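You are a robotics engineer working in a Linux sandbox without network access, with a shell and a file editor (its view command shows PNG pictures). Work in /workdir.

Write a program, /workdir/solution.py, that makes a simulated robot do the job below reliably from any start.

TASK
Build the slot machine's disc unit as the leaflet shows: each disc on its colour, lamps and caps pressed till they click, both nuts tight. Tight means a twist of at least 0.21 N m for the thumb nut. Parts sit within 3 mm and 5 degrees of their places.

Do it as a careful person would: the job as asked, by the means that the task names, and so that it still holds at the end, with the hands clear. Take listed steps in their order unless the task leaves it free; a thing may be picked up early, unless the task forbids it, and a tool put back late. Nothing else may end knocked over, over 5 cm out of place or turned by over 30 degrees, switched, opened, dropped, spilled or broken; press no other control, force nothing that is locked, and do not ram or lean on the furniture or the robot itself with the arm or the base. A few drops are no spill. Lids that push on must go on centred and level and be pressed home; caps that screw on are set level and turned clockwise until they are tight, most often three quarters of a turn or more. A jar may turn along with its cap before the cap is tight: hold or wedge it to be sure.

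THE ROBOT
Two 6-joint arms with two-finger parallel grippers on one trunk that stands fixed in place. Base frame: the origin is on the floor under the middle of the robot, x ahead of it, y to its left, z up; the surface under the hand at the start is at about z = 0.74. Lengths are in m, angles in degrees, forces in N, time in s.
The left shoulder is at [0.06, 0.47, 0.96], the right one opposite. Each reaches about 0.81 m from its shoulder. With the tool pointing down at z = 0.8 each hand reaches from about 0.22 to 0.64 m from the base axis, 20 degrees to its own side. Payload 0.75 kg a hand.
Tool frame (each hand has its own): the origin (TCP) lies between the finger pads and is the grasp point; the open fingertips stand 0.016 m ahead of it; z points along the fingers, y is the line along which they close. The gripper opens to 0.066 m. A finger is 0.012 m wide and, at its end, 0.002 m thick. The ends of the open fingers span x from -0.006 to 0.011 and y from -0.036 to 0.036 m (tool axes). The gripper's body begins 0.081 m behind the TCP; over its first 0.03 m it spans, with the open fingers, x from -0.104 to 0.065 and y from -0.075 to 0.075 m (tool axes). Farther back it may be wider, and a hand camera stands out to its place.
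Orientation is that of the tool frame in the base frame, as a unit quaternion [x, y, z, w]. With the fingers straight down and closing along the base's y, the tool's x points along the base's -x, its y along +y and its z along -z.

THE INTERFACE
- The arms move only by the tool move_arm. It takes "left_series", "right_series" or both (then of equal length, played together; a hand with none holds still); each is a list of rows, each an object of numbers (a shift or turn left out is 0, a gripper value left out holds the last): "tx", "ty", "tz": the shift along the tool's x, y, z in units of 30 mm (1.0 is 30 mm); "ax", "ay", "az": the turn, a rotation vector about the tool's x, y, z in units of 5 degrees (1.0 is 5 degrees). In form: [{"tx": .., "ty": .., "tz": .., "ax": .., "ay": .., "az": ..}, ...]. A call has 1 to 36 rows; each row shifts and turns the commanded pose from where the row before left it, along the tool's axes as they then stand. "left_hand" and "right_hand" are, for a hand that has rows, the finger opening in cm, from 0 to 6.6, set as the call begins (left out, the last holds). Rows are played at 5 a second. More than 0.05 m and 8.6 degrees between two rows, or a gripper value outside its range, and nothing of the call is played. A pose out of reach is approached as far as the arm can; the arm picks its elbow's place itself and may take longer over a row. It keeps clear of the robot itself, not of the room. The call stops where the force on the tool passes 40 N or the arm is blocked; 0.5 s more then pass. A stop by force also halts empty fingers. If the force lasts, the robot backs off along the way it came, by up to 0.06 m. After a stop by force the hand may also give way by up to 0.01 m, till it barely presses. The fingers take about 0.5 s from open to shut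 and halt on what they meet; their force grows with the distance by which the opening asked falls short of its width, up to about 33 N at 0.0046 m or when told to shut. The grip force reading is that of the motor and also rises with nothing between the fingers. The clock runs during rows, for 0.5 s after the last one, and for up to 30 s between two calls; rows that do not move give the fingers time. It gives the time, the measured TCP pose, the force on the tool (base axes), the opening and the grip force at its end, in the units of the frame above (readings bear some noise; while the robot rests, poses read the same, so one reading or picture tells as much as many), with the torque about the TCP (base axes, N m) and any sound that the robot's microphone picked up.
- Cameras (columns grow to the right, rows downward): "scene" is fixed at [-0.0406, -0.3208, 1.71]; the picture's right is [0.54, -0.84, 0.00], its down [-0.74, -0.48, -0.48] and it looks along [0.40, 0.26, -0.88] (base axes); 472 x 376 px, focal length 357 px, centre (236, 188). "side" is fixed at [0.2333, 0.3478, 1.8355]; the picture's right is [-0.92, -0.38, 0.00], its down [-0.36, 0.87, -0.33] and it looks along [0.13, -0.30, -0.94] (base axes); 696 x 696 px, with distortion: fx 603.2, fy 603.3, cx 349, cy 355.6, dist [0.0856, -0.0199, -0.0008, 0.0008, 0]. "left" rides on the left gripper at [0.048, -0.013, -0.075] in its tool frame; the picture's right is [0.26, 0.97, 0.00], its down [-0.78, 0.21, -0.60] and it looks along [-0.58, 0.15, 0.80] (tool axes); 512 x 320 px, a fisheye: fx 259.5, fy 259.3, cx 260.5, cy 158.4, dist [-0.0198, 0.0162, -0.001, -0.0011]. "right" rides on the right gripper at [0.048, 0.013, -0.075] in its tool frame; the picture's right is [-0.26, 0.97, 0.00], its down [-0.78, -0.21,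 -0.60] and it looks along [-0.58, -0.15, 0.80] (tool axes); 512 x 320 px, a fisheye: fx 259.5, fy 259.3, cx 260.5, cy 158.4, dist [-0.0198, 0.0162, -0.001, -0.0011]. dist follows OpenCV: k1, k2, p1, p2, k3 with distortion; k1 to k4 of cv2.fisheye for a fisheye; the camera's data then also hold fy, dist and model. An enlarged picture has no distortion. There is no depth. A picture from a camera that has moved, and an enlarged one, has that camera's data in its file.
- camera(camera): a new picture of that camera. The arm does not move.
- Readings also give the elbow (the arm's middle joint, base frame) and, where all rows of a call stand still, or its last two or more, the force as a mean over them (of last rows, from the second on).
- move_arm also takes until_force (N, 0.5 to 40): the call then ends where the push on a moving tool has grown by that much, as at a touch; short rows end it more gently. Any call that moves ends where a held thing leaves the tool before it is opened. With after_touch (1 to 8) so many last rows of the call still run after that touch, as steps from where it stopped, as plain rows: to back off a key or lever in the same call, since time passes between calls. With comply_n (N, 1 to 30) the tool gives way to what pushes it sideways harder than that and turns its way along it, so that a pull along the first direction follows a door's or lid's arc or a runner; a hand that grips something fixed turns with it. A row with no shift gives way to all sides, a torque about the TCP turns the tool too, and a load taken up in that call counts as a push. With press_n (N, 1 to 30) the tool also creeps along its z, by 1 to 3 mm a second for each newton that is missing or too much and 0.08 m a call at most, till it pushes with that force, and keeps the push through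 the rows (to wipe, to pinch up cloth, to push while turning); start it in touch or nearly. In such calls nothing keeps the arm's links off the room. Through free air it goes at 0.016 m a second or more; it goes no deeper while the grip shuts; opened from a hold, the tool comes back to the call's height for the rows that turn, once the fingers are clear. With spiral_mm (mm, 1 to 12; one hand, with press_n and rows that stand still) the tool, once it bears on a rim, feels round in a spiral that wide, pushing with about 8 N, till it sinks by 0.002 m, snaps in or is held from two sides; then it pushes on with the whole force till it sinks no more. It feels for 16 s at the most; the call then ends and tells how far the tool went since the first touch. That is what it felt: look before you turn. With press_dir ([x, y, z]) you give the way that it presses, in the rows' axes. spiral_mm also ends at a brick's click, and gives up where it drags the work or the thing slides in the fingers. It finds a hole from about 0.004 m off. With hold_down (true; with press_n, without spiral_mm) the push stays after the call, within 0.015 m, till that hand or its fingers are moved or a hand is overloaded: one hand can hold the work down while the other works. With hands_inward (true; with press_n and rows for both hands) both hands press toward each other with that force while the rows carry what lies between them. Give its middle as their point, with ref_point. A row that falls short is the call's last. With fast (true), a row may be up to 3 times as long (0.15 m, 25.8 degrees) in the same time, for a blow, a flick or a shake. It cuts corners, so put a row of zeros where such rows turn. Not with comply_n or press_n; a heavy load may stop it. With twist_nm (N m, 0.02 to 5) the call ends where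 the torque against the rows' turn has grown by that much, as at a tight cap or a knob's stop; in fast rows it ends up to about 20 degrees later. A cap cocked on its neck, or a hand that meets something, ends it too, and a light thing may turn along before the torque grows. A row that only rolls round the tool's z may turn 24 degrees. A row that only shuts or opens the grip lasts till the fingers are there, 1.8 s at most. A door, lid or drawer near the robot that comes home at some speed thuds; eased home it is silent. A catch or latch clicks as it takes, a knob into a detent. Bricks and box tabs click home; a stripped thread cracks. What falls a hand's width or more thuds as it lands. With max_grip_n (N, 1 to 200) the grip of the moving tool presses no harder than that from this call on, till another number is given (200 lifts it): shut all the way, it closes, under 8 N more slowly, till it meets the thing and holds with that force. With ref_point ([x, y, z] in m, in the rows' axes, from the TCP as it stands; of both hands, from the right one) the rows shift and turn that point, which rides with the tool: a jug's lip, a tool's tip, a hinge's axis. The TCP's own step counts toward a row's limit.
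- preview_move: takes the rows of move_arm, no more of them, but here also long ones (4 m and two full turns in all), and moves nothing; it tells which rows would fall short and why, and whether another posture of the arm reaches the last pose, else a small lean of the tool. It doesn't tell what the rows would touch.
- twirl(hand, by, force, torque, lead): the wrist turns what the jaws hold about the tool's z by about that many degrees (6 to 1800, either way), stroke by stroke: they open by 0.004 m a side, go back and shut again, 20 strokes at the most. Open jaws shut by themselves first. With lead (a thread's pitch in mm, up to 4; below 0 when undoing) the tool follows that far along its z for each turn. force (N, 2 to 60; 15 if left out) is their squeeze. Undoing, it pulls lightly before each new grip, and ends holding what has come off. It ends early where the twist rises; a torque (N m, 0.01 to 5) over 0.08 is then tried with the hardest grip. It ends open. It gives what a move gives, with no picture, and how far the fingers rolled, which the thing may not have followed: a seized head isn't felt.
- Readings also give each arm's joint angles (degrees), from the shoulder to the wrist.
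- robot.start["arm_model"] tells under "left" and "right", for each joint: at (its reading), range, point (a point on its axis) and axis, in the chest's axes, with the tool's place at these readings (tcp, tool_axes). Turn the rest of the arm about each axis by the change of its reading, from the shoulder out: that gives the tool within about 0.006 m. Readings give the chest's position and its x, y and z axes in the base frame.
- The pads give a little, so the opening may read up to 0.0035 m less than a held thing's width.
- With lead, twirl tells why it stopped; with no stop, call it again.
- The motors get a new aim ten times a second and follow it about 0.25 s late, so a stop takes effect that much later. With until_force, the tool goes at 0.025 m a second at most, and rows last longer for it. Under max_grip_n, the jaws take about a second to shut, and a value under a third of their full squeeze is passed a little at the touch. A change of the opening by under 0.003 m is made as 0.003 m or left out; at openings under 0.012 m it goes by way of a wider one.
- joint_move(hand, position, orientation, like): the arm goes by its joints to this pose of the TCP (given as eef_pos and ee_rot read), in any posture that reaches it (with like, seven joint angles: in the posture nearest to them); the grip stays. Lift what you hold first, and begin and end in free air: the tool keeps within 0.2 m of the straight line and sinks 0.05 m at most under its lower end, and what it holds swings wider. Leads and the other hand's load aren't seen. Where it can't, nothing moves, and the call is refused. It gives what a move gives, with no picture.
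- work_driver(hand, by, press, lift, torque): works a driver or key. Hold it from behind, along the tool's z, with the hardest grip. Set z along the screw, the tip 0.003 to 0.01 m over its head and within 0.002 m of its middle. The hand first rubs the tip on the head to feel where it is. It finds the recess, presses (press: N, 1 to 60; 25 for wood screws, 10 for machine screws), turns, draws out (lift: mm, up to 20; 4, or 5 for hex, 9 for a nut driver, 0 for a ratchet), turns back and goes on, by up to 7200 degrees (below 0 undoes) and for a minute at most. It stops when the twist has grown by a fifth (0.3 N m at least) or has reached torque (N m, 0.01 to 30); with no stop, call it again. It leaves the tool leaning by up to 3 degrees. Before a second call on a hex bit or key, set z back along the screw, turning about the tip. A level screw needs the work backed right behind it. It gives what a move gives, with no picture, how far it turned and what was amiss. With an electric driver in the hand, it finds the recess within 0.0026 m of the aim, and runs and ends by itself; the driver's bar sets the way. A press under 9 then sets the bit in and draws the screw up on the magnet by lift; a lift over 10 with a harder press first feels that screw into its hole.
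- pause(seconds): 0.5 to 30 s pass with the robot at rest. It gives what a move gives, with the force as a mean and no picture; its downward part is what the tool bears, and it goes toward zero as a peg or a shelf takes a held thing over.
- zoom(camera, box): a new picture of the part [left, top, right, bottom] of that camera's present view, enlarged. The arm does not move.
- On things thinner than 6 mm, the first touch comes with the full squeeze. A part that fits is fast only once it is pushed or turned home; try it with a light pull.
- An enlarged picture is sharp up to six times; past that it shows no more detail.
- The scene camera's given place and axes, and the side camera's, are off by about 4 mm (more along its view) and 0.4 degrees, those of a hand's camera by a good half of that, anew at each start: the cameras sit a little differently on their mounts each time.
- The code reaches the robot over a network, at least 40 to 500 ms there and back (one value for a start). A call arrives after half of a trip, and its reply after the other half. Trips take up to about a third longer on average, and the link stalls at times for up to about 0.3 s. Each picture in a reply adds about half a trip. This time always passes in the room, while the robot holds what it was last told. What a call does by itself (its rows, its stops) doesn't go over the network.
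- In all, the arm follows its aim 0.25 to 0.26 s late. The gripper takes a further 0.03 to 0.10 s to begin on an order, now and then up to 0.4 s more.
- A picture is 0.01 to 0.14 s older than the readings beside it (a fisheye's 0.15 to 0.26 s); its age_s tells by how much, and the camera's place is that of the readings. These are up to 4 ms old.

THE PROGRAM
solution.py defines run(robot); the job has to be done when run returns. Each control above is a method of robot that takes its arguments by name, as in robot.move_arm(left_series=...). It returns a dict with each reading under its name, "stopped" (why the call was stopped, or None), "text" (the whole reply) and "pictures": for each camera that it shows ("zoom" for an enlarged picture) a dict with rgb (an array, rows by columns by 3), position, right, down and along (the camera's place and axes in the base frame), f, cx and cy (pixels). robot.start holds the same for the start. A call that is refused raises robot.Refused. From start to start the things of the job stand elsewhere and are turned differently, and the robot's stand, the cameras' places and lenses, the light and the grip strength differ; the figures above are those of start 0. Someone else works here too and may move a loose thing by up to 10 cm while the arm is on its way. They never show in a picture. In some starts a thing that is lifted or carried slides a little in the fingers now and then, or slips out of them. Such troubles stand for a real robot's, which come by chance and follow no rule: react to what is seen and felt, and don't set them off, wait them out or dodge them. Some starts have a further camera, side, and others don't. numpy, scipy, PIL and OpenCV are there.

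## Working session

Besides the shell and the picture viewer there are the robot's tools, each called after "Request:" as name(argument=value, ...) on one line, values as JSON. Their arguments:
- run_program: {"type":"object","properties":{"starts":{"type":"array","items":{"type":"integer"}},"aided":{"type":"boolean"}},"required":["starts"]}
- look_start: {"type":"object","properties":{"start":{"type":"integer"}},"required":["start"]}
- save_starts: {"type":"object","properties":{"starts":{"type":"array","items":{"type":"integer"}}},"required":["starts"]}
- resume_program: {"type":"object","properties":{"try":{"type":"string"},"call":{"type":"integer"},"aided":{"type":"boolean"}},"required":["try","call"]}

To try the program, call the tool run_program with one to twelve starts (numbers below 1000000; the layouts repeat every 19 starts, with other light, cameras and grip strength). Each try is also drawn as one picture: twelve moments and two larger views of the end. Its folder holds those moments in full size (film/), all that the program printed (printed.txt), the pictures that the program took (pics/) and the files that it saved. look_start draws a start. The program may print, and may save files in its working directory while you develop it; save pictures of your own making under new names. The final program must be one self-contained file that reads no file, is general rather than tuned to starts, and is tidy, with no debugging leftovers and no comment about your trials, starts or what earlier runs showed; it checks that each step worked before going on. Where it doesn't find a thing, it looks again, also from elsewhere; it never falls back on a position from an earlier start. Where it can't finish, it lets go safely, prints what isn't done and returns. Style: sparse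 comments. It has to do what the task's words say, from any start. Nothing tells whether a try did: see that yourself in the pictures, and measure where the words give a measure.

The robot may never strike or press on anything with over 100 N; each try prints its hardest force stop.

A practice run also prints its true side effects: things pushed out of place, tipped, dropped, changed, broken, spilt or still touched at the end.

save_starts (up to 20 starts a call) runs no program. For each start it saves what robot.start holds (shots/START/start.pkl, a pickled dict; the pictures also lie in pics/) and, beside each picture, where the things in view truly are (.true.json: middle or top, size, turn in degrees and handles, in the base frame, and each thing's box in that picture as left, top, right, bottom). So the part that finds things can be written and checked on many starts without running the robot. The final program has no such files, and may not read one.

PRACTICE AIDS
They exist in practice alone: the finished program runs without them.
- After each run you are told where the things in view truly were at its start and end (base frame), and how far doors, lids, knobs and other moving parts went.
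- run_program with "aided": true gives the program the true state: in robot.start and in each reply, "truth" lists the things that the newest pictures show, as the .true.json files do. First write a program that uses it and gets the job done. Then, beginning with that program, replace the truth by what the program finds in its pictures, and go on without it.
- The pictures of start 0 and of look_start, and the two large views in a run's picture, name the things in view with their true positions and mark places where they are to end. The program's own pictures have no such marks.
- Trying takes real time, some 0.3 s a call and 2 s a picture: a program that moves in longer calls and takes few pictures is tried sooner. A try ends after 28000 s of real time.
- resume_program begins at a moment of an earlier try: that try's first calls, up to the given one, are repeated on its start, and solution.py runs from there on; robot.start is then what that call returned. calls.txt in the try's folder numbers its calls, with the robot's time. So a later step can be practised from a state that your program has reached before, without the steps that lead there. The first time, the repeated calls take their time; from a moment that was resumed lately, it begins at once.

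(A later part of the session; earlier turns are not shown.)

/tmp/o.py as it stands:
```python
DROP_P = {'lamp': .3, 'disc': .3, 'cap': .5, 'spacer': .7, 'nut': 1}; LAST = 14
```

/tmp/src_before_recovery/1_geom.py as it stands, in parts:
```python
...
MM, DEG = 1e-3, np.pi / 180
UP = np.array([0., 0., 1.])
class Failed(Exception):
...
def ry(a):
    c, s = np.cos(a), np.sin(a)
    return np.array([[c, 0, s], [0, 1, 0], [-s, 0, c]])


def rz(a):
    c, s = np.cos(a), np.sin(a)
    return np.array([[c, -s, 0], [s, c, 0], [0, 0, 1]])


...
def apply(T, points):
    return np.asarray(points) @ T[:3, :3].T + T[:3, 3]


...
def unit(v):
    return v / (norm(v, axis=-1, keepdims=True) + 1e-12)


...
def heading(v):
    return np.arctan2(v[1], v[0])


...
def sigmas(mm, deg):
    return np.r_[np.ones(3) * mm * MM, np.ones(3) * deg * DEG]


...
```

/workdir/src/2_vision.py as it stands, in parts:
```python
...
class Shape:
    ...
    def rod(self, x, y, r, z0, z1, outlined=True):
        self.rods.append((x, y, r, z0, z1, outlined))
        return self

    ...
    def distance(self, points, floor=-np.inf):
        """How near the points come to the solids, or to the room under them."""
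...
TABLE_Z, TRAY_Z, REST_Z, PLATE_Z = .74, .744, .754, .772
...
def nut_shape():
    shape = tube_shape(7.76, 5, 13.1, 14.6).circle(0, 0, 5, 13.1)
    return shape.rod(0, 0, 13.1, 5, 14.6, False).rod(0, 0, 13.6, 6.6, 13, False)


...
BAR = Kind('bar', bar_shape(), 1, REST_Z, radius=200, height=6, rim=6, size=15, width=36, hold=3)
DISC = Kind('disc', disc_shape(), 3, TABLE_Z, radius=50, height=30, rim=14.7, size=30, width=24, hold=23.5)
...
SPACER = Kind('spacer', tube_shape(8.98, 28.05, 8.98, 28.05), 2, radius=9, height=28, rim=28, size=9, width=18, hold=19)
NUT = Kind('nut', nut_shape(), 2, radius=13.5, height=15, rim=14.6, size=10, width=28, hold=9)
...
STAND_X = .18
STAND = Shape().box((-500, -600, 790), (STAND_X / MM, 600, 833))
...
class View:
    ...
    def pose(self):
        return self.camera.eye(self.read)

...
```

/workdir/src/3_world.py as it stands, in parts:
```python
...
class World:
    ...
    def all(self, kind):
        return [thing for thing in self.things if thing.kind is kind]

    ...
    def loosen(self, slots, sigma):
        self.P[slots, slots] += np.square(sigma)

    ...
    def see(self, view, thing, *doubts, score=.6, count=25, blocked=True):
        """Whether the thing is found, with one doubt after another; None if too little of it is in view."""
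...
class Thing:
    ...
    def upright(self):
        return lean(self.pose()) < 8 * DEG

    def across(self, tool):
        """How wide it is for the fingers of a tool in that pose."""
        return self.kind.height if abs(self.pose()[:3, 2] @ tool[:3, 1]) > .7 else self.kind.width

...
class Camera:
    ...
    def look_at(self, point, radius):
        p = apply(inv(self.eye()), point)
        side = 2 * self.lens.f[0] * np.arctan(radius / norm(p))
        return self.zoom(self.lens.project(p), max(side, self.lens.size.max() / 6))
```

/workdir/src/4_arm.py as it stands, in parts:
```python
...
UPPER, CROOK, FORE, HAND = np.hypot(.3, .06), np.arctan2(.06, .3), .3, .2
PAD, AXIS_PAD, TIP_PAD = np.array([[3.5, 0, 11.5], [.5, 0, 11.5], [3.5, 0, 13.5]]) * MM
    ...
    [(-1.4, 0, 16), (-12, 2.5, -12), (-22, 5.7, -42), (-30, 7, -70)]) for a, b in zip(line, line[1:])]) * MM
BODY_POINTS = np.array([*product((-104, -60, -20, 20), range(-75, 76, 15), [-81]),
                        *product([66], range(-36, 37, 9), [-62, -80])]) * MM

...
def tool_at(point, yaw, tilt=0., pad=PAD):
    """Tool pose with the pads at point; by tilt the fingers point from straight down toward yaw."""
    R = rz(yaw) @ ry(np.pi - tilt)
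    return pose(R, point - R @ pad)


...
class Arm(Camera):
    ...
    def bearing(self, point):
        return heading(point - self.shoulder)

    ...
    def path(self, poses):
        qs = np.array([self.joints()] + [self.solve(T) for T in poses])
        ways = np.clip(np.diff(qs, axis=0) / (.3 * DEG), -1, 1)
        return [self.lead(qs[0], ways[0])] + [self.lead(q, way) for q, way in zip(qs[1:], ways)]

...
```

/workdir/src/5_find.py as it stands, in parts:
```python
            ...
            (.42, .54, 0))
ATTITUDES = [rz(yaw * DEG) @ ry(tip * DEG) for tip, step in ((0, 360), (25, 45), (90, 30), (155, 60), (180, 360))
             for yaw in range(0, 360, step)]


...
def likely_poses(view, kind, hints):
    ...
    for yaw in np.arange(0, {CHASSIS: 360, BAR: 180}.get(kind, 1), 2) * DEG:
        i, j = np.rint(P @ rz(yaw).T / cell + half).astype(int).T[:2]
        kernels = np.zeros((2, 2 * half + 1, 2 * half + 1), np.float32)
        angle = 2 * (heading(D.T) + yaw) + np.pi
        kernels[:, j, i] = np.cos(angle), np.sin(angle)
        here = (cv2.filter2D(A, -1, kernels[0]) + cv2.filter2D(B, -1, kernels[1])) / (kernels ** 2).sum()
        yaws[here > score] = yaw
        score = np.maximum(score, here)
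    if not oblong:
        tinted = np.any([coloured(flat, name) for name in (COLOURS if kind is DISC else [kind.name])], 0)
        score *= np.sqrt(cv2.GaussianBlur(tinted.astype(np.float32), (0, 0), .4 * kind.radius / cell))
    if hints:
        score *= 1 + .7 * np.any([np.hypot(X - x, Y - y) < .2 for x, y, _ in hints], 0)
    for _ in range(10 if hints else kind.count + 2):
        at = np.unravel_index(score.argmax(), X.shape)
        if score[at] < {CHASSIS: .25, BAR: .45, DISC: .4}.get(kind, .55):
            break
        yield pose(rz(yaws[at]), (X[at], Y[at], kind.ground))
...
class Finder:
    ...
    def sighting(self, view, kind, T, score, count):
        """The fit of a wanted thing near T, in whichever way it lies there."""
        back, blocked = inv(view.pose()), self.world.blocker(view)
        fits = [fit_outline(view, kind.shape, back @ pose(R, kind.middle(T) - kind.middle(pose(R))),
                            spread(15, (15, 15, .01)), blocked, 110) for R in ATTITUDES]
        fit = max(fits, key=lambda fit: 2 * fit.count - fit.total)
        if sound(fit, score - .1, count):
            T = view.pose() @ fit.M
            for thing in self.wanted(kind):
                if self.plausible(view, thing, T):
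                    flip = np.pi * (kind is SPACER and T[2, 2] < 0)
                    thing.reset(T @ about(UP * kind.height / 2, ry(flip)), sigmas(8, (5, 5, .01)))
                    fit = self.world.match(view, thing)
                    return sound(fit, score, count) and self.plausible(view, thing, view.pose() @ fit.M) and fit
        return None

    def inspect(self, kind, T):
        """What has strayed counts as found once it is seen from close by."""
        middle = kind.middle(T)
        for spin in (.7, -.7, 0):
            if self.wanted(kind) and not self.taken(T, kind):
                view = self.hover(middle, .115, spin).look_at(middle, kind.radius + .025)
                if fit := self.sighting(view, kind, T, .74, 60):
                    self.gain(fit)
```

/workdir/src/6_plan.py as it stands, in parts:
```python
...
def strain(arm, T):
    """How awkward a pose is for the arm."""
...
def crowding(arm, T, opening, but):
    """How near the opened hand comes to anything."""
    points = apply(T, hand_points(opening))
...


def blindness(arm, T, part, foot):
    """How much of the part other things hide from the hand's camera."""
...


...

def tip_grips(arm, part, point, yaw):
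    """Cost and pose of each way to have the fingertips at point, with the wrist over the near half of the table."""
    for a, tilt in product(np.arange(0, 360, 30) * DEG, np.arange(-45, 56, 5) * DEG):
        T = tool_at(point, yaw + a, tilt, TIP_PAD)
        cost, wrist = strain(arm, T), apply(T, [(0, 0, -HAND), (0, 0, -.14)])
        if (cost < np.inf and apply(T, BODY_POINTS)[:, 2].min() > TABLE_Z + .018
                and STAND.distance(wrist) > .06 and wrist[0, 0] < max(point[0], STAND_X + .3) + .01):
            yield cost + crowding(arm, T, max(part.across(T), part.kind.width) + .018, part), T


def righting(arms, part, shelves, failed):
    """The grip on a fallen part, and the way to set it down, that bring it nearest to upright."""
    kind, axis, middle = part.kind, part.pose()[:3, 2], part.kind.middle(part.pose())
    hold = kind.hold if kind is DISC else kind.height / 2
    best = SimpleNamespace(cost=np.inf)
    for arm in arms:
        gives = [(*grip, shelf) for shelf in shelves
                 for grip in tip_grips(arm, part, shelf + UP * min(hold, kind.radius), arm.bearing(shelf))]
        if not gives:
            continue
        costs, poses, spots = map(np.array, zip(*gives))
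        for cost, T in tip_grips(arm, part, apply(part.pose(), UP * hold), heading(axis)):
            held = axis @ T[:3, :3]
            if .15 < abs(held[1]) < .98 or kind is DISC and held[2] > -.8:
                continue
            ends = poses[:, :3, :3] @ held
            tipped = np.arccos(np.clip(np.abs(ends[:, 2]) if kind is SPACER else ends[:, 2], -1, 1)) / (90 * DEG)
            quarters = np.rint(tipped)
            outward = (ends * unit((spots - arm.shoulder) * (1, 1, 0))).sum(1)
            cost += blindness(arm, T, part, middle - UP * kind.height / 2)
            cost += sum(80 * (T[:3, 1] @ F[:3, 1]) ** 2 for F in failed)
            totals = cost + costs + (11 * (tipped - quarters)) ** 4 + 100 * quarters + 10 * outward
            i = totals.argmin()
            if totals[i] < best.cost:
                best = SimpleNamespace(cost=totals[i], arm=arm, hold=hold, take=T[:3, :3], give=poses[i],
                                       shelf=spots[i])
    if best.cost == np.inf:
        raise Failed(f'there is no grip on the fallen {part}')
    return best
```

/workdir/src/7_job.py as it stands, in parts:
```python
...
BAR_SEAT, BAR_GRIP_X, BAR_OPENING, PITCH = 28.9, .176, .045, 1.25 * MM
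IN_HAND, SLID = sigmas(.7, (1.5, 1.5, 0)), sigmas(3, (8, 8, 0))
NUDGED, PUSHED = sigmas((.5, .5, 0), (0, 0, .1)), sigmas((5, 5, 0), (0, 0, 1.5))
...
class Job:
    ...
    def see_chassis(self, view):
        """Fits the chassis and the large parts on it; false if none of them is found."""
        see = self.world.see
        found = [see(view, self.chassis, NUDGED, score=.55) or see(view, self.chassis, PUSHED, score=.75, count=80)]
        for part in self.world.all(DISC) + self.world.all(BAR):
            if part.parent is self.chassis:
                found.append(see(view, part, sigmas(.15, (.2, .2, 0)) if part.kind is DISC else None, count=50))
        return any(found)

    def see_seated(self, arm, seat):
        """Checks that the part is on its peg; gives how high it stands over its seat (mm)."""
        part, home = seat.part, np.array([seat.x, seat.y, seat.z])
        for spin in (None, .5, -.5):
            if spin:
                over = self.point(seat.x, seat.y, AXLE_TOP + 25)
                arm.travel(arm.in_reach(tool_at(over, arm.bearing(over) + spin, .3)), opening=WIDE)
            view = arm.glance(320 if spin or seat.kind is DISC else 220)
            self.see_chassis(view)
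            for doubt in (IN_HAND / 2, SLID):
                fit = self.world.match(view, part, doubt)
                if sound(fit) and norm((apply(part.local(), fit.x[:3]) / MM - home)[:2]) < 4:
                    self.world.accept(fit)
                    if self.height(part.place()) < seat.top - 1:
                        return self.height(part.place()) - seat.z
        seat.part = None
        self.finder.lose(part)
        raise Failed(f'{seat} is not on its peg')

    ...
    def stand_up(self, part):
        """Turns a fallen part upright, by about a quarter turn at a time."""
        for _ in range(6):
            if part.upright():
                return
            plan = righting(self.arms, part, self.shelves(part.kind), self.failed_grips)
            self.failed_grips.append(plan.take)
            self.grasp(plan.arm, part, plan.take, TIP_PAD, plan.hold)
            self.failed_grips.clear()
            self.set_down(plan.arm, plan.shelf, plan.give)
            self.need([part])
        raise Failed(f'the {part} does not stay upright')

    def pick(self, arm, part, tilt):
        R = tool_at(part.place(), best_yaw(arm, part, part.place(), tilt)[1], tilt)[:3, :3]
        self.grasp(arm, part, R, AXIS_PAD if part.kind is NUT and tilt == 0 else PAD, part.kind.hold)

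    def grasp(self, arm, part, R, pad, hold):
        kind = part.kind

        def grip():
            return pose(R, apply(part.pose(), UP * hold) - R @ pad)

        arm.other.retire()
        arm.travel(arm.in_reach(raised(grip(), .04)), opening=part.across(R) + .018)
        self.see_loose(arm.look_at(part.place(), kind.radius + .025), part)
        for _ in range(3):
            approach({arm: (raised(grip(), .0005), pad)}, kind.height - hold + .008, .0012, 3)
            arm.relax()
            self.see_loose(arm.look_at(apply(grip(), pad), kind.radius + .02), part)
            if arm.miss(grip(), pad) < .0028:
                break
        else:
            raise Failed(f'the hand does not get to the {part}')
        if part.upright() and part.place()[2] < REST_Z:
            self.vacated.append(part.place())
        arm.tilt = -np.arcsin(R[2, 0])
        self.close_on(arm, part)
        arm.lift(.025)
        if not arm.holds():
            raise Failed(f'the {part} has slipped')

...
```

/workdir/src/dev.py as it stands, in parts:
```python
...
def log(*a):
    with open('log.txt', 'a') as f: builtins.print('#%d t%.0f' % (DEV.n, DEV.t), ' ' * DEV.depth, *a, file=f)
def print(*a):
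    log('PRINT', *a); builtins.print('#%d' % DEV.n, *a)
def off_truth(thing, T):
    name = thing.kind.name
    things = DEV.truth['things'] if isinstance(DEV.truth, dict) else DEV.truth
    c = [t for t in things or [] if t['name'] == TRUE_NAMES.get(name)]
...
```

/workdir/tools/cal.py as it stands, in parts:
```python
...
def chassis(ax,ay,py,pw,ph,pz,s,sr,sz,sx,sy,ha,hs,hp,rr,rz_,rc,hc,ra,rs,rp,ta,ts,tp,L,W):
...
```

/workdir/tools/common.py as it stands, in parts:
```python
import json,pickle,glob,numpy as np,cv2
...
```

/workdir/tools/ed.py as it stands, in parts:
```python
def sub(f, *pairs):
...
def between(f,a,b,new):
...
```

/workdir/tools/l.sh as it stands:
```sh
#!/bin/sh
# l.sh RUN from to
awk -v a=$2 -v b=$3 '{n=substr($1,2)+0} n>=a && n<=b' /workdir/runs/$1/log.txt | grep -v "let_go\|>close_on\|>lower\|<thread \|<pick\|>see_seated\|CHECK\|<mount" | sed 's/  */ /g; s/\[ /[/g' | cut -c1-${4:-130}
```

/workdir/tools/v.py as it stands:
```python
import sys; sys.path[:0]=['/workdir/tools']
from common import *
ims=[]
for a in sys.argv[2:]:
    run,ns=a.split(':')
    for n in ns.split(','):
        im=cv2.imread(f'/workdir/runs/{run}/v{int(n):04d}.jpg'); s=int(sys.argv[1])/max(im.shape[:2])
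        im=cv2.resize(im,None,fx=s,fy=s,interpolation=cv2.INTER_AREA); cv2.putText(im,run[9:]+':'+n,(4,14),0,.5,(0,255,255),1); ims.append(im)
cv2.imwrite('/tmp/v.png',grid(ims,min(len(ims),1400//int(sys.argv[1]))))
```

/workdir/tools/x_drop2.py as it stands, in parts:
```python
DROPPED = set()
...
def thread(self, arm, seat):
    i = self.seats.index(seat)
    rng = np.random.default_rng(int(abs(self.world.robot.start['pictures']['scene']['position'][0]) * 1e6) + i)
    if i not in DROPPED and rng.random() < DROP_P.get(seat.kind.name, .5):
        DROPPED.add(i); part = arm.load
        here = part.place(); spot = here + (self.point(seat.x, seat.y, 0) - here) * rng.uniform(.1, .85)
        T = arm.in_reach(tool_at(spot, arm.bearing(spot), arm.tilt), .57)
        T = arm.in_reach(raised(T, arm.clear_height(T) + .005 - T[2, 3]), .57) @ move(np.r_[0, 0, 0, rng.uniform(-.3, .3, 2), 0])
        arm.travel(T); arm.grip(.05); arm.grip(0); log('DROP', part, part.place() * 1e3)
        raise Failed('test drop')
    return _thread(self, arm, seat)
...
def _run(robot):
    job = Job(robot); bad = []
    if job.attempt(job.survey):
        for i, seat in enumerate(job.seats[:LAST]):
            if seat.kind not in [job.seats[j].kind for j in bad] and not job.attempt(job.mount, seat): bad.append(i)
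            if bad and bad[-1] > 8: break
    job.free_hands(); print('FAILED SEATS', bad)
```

View /tmp/v.png

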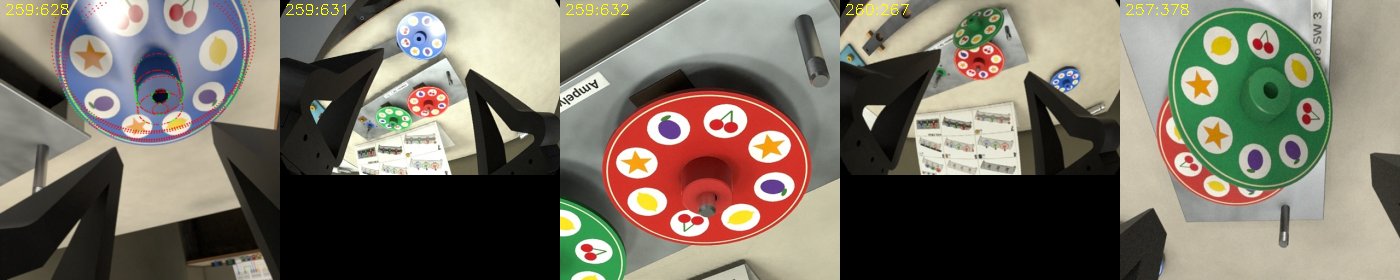

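```bash
cd /workdir && python3 - <<'E'
import sys; sys.path.insert(0,'tools')
from ed import *
sub('2_vision.py',".rod(0, 0, 13.6, 6.6, 13, False)",".rod(0, 0, 13.9, 6.6, 13)")
sub('4_arm.py',"""BODY_POINTS = np.array([*product((-104, -60, -20, 20), range(-75, 76, 15), [-81]),
""","""BODY_POINTS = np.array([*product((-104, -82, -60, -20, 20), range(-75, 76, 15), [-81]),
                        *product([-104], range(-75, 76, 15), [-100, -120]),
""")
sub('5_find.py',
"""ATTITUDES = [rz(yaw * DEG) @ ry(tip * DEG) for tip, step in ((0, 360), (25, 45), (90, 30), (155, 60), (180, 360))
""","""ATTITUDES = [rz(yaw * DEG) @ ry(tip * DEG)
             for tip, step in ((0, 360), (22, 45), (50, 30), (90, 20), (155, 60), (180, 360))
""",
"""    if not oblong:
        tinted""","""    if hints and kind in (DISC, SPACER, NUT):
        score = score.clip(.4)
    if not oblong:
        tinted""",
"blocked, 110) for R in ATTITUDES]","blocked, 110) for R in [T[:3, :3], *ATTITUDES]]",
"look_at(middle, kind.radius + .025)","look_at(middle, kind.radius + .035)",
"T, .74, 60)","T, .74, 150 if kind is DISC else 55)")
between('6_plan.py','def tip_grips',None,'''def tip_grips(arm, part, point, yaw):
    """Cost and pose of each way to have the fingertips at point, with the wrist over the near half of the table."""
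    for a, tilt in product(np.arange(0, 360, 30) * DEG, np.arange(-45, 56, 5) * DEG):
        T = tool_at(point, yaw + a, tilt, TIP_PAD)
        cost, body, wrist = strain(arm, T), apply(T, BODY_POINTS), apply(T, [(0, 0, -HAND), (0, 0, -.14)])
        if (cost < np.inf and body[:, 2].min() > TABLE_Z + .018 and STAND.distance(body) > .02
                and STAND.distance(wrist) > .06 and wrist[0, 0] < max(point[0], STAND_X + .3) + .01):
            yield cost + crowding(arm, T, part.across(T) + .011, part), T


def righting(arms, part, shelves, failed):
    """The grip on a fallen part, and the way to set it down, that bring it nearest to upright."""
    kind, axis = part.kind, part.pose()[:3, 2]
    hold = kind.hold if kind is DISC else kind.height / 2
    point, best = apply(part.pose(), UP * hold), SimpleNamespace(cost=np.inf)
    for arm in arms:
        gives = [(*grip, shelf) for shelf in shelves
                 for grip in tip_grips(arm, part, shelf + UP * min(hold, kind.radius), arm.bearing(shelf))]
        if not gives:
            continue
        costs, poses, spots = map(np.array, zip(*gives))
        # A part that is left lying must point to where a steeply leaning hand can come from next.
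        steep = np.abs(np.arcsin(poses[:, 2, 0]) / DEG + 5) > 34
        sides, same = -unit(poses[steep, :2, 2]), (spots[:, None] == spots[steep]).all(2)
        for cost, T in tip_grips(arm, part, point, heading(axis)):
            held = axis @ T[:3, :3]
            if .15 < abs(held[1]) < .98 or kind is DISC and held[2] > -.8:
                continue
            ends = poses[:, :3, :3] @ held
            tipped = np.arccos(np.clip(np.abs(ends[:, 2]) if kind is SPACER else ends[:, 2], -1, 1)) / (90 * DEG)
            quarters = np.rint(tipped)
            onward = np.where(same & (ends[:, :2] @ sides.T > .9), costs[steep], 60).min(1, initial=60)
            cost += blindness(arm, T, part, point - UP * hold) + sum(80 * (T[:3, 1] @ R[:, 1]) ** 2 for R in failed)
            totals = cost + costs + (11 * (tipped - quarters)) ** 4 + (100 + onward) * quarters
            i = totals.argmin()
            if totals[i] < best.cost:
                best = SimpleNamespace(cost=totals[i], arm=arm, hold=hold, take=T[:3, :3], give=poses[i],
                                       shelf=spots[i])
    if best.cost == np.inf:
        raise Failed(f'there is no grip on the fallen {part}')
    return best


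''')
sub('7_job.py',"plan.take, TIP_PAD, plan.hold)","plan.take, TIP_PAD, plan.hold, .011)",
"else PAD, part.kind.hold)","else PAD, part.kind.hold, .018)",
"def grasp(self, arm, part, R, pad, hold):","def grasp(self, arm, part, R, pad, hold, spare):",
"part.across(R) + .018","part.across(R) + spare")
E
./build.sh src/dev.py; sh tools/l.sh 030_start256 400 466 120 | grep -v "fit \(red\|green\|blue\|chassis\)" | sed 's/ t[0-9]* / /; s/ s[0-9.]* \[[^]]*\]//' | tail -16
```

```text
#421 fit cap 0.88 n68 err [-2.1 -1.3 -0.2] z 0.833 tilt 0.1/0
#428 approach 2 True [0.2 0.3 0.1]
#429 fit cap 0.91 n70 err [-2.6 -0.8 -0.3] z 0.833 tilt 0.1/0
#433 approach 1 True [-0.3 -0.1 0.4]
#434 fit cap 0.89 n70 err [-2.2 -1.5 -0.9] z 0.833 tilt 0.2/0
#444 approach 3 True [-0. -0.2 -0.1]
#445 fit cap 0.91 n73 err [-2.6 -0.7 -0.9] z 0.833 tilt 0.2/0
#449 approach 1 True [0. -0.2 -0.4]
#450 fit cap 0.87 n68 err [-2.3 -1.1 -0.1] z 0.832 tilt 0.3/0
#454 approach 1 True [-0.4 0.2 0. ]
#455 fit cap 0.96 n76 err [-2. -1. -0.6] z 0.833 tilt 0.0/0
#459 approach 1 True [0.1 0.3 0.2]
#460 fit cap 0.94 n73 err [-2.4 -1. -0.8] z 0.833 tilt 0.1/0
#464 approach 1 True [-0.1 -0.3 0.3]
#465 fit cap 0.94 n73 err [-2.4 -0.9 -0.7] z 0.833 tilt 0.3/0
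#466 PRINT Trouble: the cap at -110 mm along the chassis does not go over its peg
```

```bash
cd /workdir && cat tools/bias.py; python3 tools/bias.py 027; echo; python3 tools/bias.py 029 030
```

```text
import re,sys,glob,numpy as np,collections
np.set_printoptions(precision=2,suppress=True)
D=collections.defaultdict(list)
for f in sum([glob.glob(f'/workdir/runs/{r}_start*/log.txt') for r in sys.argv[1:]],[]):
    cur=None
    for l in open(f):
        m=re.search(r'>thread (\w+) the (\w+) at ([-+]\d+)',l)
        if m: cur=m.groups(); rel=[]; part=None; na=0
        if not cur: continue
        na+=' approach ' in l
        m=re.search(r'fit (?:\w+ )?(\w+) ([\d.]+) n(\d+).*err \[(.*?)\]',l)
        if m and na:
            e=np.array(m[4].split(),float)
            if m[1]==cur[1] and part is None: part=e
            elif m[1]=='chassis' and part is not None:
                if int(m[3])>50: rel.append(part-e)
                part=np.nan*e
        if ' approach ' in l: part=None
        if '<thread' in l or 'Trouble' in l:
            rel=[r for r in rel if np.isfinite(r).all()]
            if rel: D[cur[1],cur[0],cur[2]=='+0'].append(np.r_[np.mean(rel,0),na])
            cur=None
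for k in sorted(D): a=np.array(D[k]); print(k,len(a),a.mean(0),a.std(0))
('cap', 'right', False) 5 [-0.07 -0.01 -0.27  1.8 ] [1.18 0.58 0.28 0.75]
('cap', 'right', True) 2 [-0.55 -0.7   0.15  2.  ] [0.65 0.4  0.55 1.  ]
('disc', 'left', False) 17 [-0.34 -0.13  0.39  1.29] [0.57 0.68 0.57 0.75]
('disc', 'left', True) 9 [-0.43 -0.19  0.39  1.33] [0.14 0.48 0.59 0.67]
('disc', 'right', False) 4 [-0.74 -0.05  0.14  1.25] [0.48 0.23 0.43 0.43]
('lamp', 'left', False) 7 [-0.69 -0.13  0.8   1.29] [0.29 0.43 0.76 0.7 ]
('lamp', 'left', True) 2 [ 0.03 -0.   -0.47  2.  ] [1.03 0.1  0.47 1.  ]
('lamp', 'right', False) 17 [-0.66 -0.23  0.62  2.06] [0.63 0.55 0.55 1.11]
('lamp', 'right', True) 12 [-0.67 -0.29  0.58  2.67] [0.57 0.37 0.53 1.65]
('nut', 'left', False) 3 [-0.73  0.63  0.1   1.  ] [0.58 0.19 0.43 0.  ]
('nut', 'right', False) 12 [-0.7   0.19 -0.02  1.  ] [0.8  0.36 1.39 0.  ]
('spacer', 'left', False) 10 [0.01 0.15 0.59 1.2 ] [0.57 0.47 0.66 0.4 ]
('spacer', 'right', False) 14 [-0.66 -0.07  0.49  1.29] [0.72 0.54 0.53 0.45]

('cap', 'right', False) 5 [0.26 0.59 0.08 1.8 ] [0.89 0.54 0.74 1.6 ]
('cap', 'right', True) 1 [ 0.1   0.35 -0.85  2.  ] [0. 0. 0. 0.]
('disc', 'left', False) 10 [-0.35 -0.07  0.11  1.7 ] [0.64 0.45 0.53 1.79]
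('disc', 'left', True) 6 [-0.47  0.07  0.46  1.5 ] [0.63 0.45 0.72 0.5 ]
('disc', 'right', False) 2 [-0.88  0.23  0.7   1.5 ] [0.62 0.42 0.1  0.5 ]
('lamp', 'left', False) 5 [-0.69 -0.02  0.11  1.4 ] [0.34 0.25 0.27 0.49]
('lamp', 'right', False) 12 [-0.67 -0.13  0.09  1.75] [0.6  0.51 0.55 0.72]
('lamp', 'right', True) 9 [-0.8  -0.31  0.32  1.56] [0.38 0.39 0.7  0.68]
('spacer', 'left', False) 7 [-0.42  0.08  0.56  1.14] [1.06 0.38 0.53 0.35]
('spacer', 'right', False) 6 [-0.12 -0.13  0.29  1.17] [1.21 0.41 0.46 0.37]
```

```bash
cd /workdir && cat > tools/tries.py <<'E'
import re,sys,glob,collections
for r in sys.argv[1:]:
    D=collections.defaultdict(list)
    for f in glob.glob(f'/workdir/runs/{r}_start*/log.txt'):
        cur=None
        for l in open(f):
            m=re.search(r'>thread (\w+) the (\w+) at',l)
            if m: cur=m[2]; n=0; at=l.split()[0]
            if cur:
                n+=' approach ' in l
                if '<thread' in l:
                    D[cur].append(n); cur=None
                    if n>4: print('  ',f.split('/')[-2],at,n)
    print(r,{k:''.join(map(str,sorted(v))) for k,v in D.items()})
E
python3 tools/tries.py 027 030; sh tools/l.sh 030_start256 403 421 120 | sed 's/ t[0-9]* / /; s/ s[0-9.]* \[[^]]*\]//' | tail -13; python3 tools/v.py 460 030_start256:429,455
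```

```text
   027_start218 #364 6
   027_start210 #218 5
027 {'lamp': '111111111111111122222222222333333345', 'disc': '111111111111111111111111111122222234', 'cap': '111111111111111111111112222222233346', 'spacer': '111111111111111111222222', 'nut': '111111111111111111111111'}
   030_start255 #250 7
   030_start256 #491 5
   030_start260 #811 5
030 {'lamp': '1111111111122222233', 'disc': '1111111111111222227', 'spacer': '1111111111122', 'cap': '111111111111111255', 'nut': '3'}
#412 <grasp l w15.5 g32 F[0.5 -0.6 -4.1] Mz-0.08 h15.0
#412 >thread left the cap at -110 
#414 fit cap 0.93 n50 err [-2. -1. -0.9] z 0.846 tilt 0.2/0
#414 fit chassis 0.50 n53 err [-2.6 -0.1 0.2] z 0.781 tilt 0.0/0
#414 fit chassis 0.87 n94 err [-4.7 0.8 -0.7] z 0.781 tilt 0.1/0
#414 fit red disc 0.93 n350 err [-4.6 0.2 -2.6] z 0.798 tilt 0.1/0
#414 fit green disc 0.89 n143 err [-5. 1.1 -0.7] z 0.798 tilt 0.6/0
#420 approach 2 True [-0. 0.2 0.6]
#421 fit cap 0.88 n68 err [-2.1 -1.3 -0.2] z 0.833 tilt 0.1/0
#421 fit chassis nothing 11
#421 fit chassis 0.44 n16 err [-2.8 7.8 -0.1] z 0.781 tilt 0.1/0
#421 fit red disc 0.20 n75 err [-4.5 0.3 -1.3] z 0.798 tilt 0.2/0
#421 fit green disc 0.57 n31 err [-4.7 1.2 -0.4] z 0.798 tilt 0.6/0
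```

View /tmp/v.png

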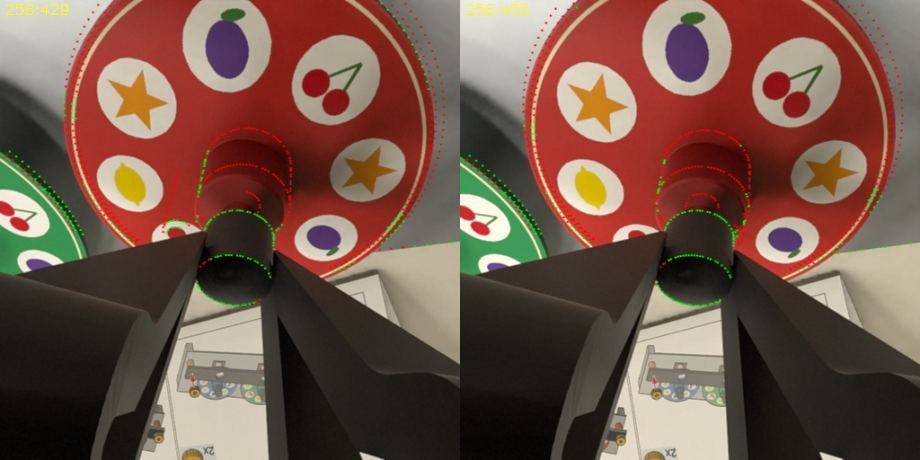

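```bash
cd /workdir && g(){ sh tools/l.sh 030_start$1 $2 $3 120 | sed 's/ t[0-9]* / /; s/ \[[^]]*\] err/ /; s/ z 0.*//; s/fit //' | grep -v "grasp\|close_on" | tr '\n' ';' | sed 's/;#[0-9]*/;/g'; echo; echo; }; g 255 250 282; g 256 491 512; g 260 811 835
```

```text
#250 >thread left the disc at -110 ; red disc 0.89 n362 s0.8  [2.5 0.7 -0.6]; chassis 0.87 n27 s1.5  [0.9 1.7 -0. ]; approach 1 True [0.2 -0. 0.5]; red disc 0.87 n358 s0.7  [3.6 0.9 -1.3]; chassis 1.00 n48 s4.5  [2.8 2.3 -0.9]; approach 4 True [-0.4 0. -0.5]; red disc 0.87 n355 s0.4  [2.7 1.3 -0.5]; chassis 1.00 n42 s1.5  [2.5 2.3 -0.3]; approach 4 True [0. -0.1 0.3];

#491 >thread left the cap at -110 ; cap 0.92 n45 s0.6  [-2.1 -0.3 -0.4]; chassis 0.56 n67 s2.1  [-4.4 0.4 0.2]; red disc 0.29 n113 s2.2  [-4.7 0.1 -1. ]; green disc 0.51 n53 s1.6  [-4.5 0.3 -0.6]; approach 4 True [0.2 -0.4 0.5]; cap 0.88 n65 s0.6  [-3. -0.9 -0.5]; chassis nothing 10; chassis nothing 10; red disc 0.19 n75 s2.2  [-4.8 -0.2 -1.1]; green disc 0.95 n20 s1.3  [-4.7 0.2 -0.4];

#811 >thread right the cap at -110 ; cap 0.98 n52 s2.1  [-1.7 5.8 -1. ]; chassis 0.74 n131 s1.5  [-0.8 5.1 -0. ]; red disc 0.85 n349 s0.6  [-2.3 4.9 -0.7]; approach 4 True [-0.1 0.3 0.6]; cap 0.91 n75 s0.8  [-1.7 4.6 -1.3]; chassis 0.87 n101 s1.0  [-0.9 4.5 0. ]; red disc 0.82 n326 s0.4  [-2.3 4.4 -0.6];
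```

```bash
cd /workdir && python3 - <<'E'
import sys; sys.path.insert(0,'tools')
from ed import *
between('7_job.py','        for part in self.world.all(DISC) + self.world.all(BAR):','    def see_seated','''        for part in self.world.all(DISC) + self.world.all(BAR):
            if part.parent is self.chassis:
                found.append(see(view, part, WOBBLE if part.kind is DISC else None, count=50))
                if found[-1] is False and part.kind is DISC:
                    self.world.loosen(self.chassis.slots, 4 * NUDGED)
                    found.append(see(view, part, WOBBLE + sigmas((0, 0, 1), 0), score=.7, count=100))
        return any(found)

''')
sub('7_job.py',"IN_HAND, SLID = sigmas(.7, (1.5, 1.5, 0)), sigmas(3, (8, 8, 0))","WOBBLE, IN_HAND, SLID = sigmas(.15, (.2, .2, 0)), sigmas(.7, (1.5, 1.5, 0)), sigmas(3, (8, 8, 0))")
E
python3 - <<'E'
import re
s=open('/workdir/tools/x_drop2.py').read()
s=s.replace("rng.uniform(-.3, .3, 2), 0])","rng.uniform(-.3, .3, 2) * (.3 if part.kind is DISC else 1), 0])").replace("if bad and bad[-1] > 8: break","if bad and bad[-1] not in (0, 1, 2, 6, 7, 8): break")
s+='''
def print(*a):
    log('PRINT', *a)
    if 'FAILED' in str(a) or 'Traceback' in str(a): builtins.print(*a, 'drops', len(DROPPED))
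'''
open('/workdir/tools/x_drop2.py','w').write(s)
E
echo "DROP_P = {'lamp': .2, 'disc': .25, 'cap': .3, 'spacer': .6, 'nut': 1}; LAST = 14" > /tmp/o.py; ./build.sh src/dev.py tools/x_drop2.py /tmp/o.py
```

```text
(no output)
```

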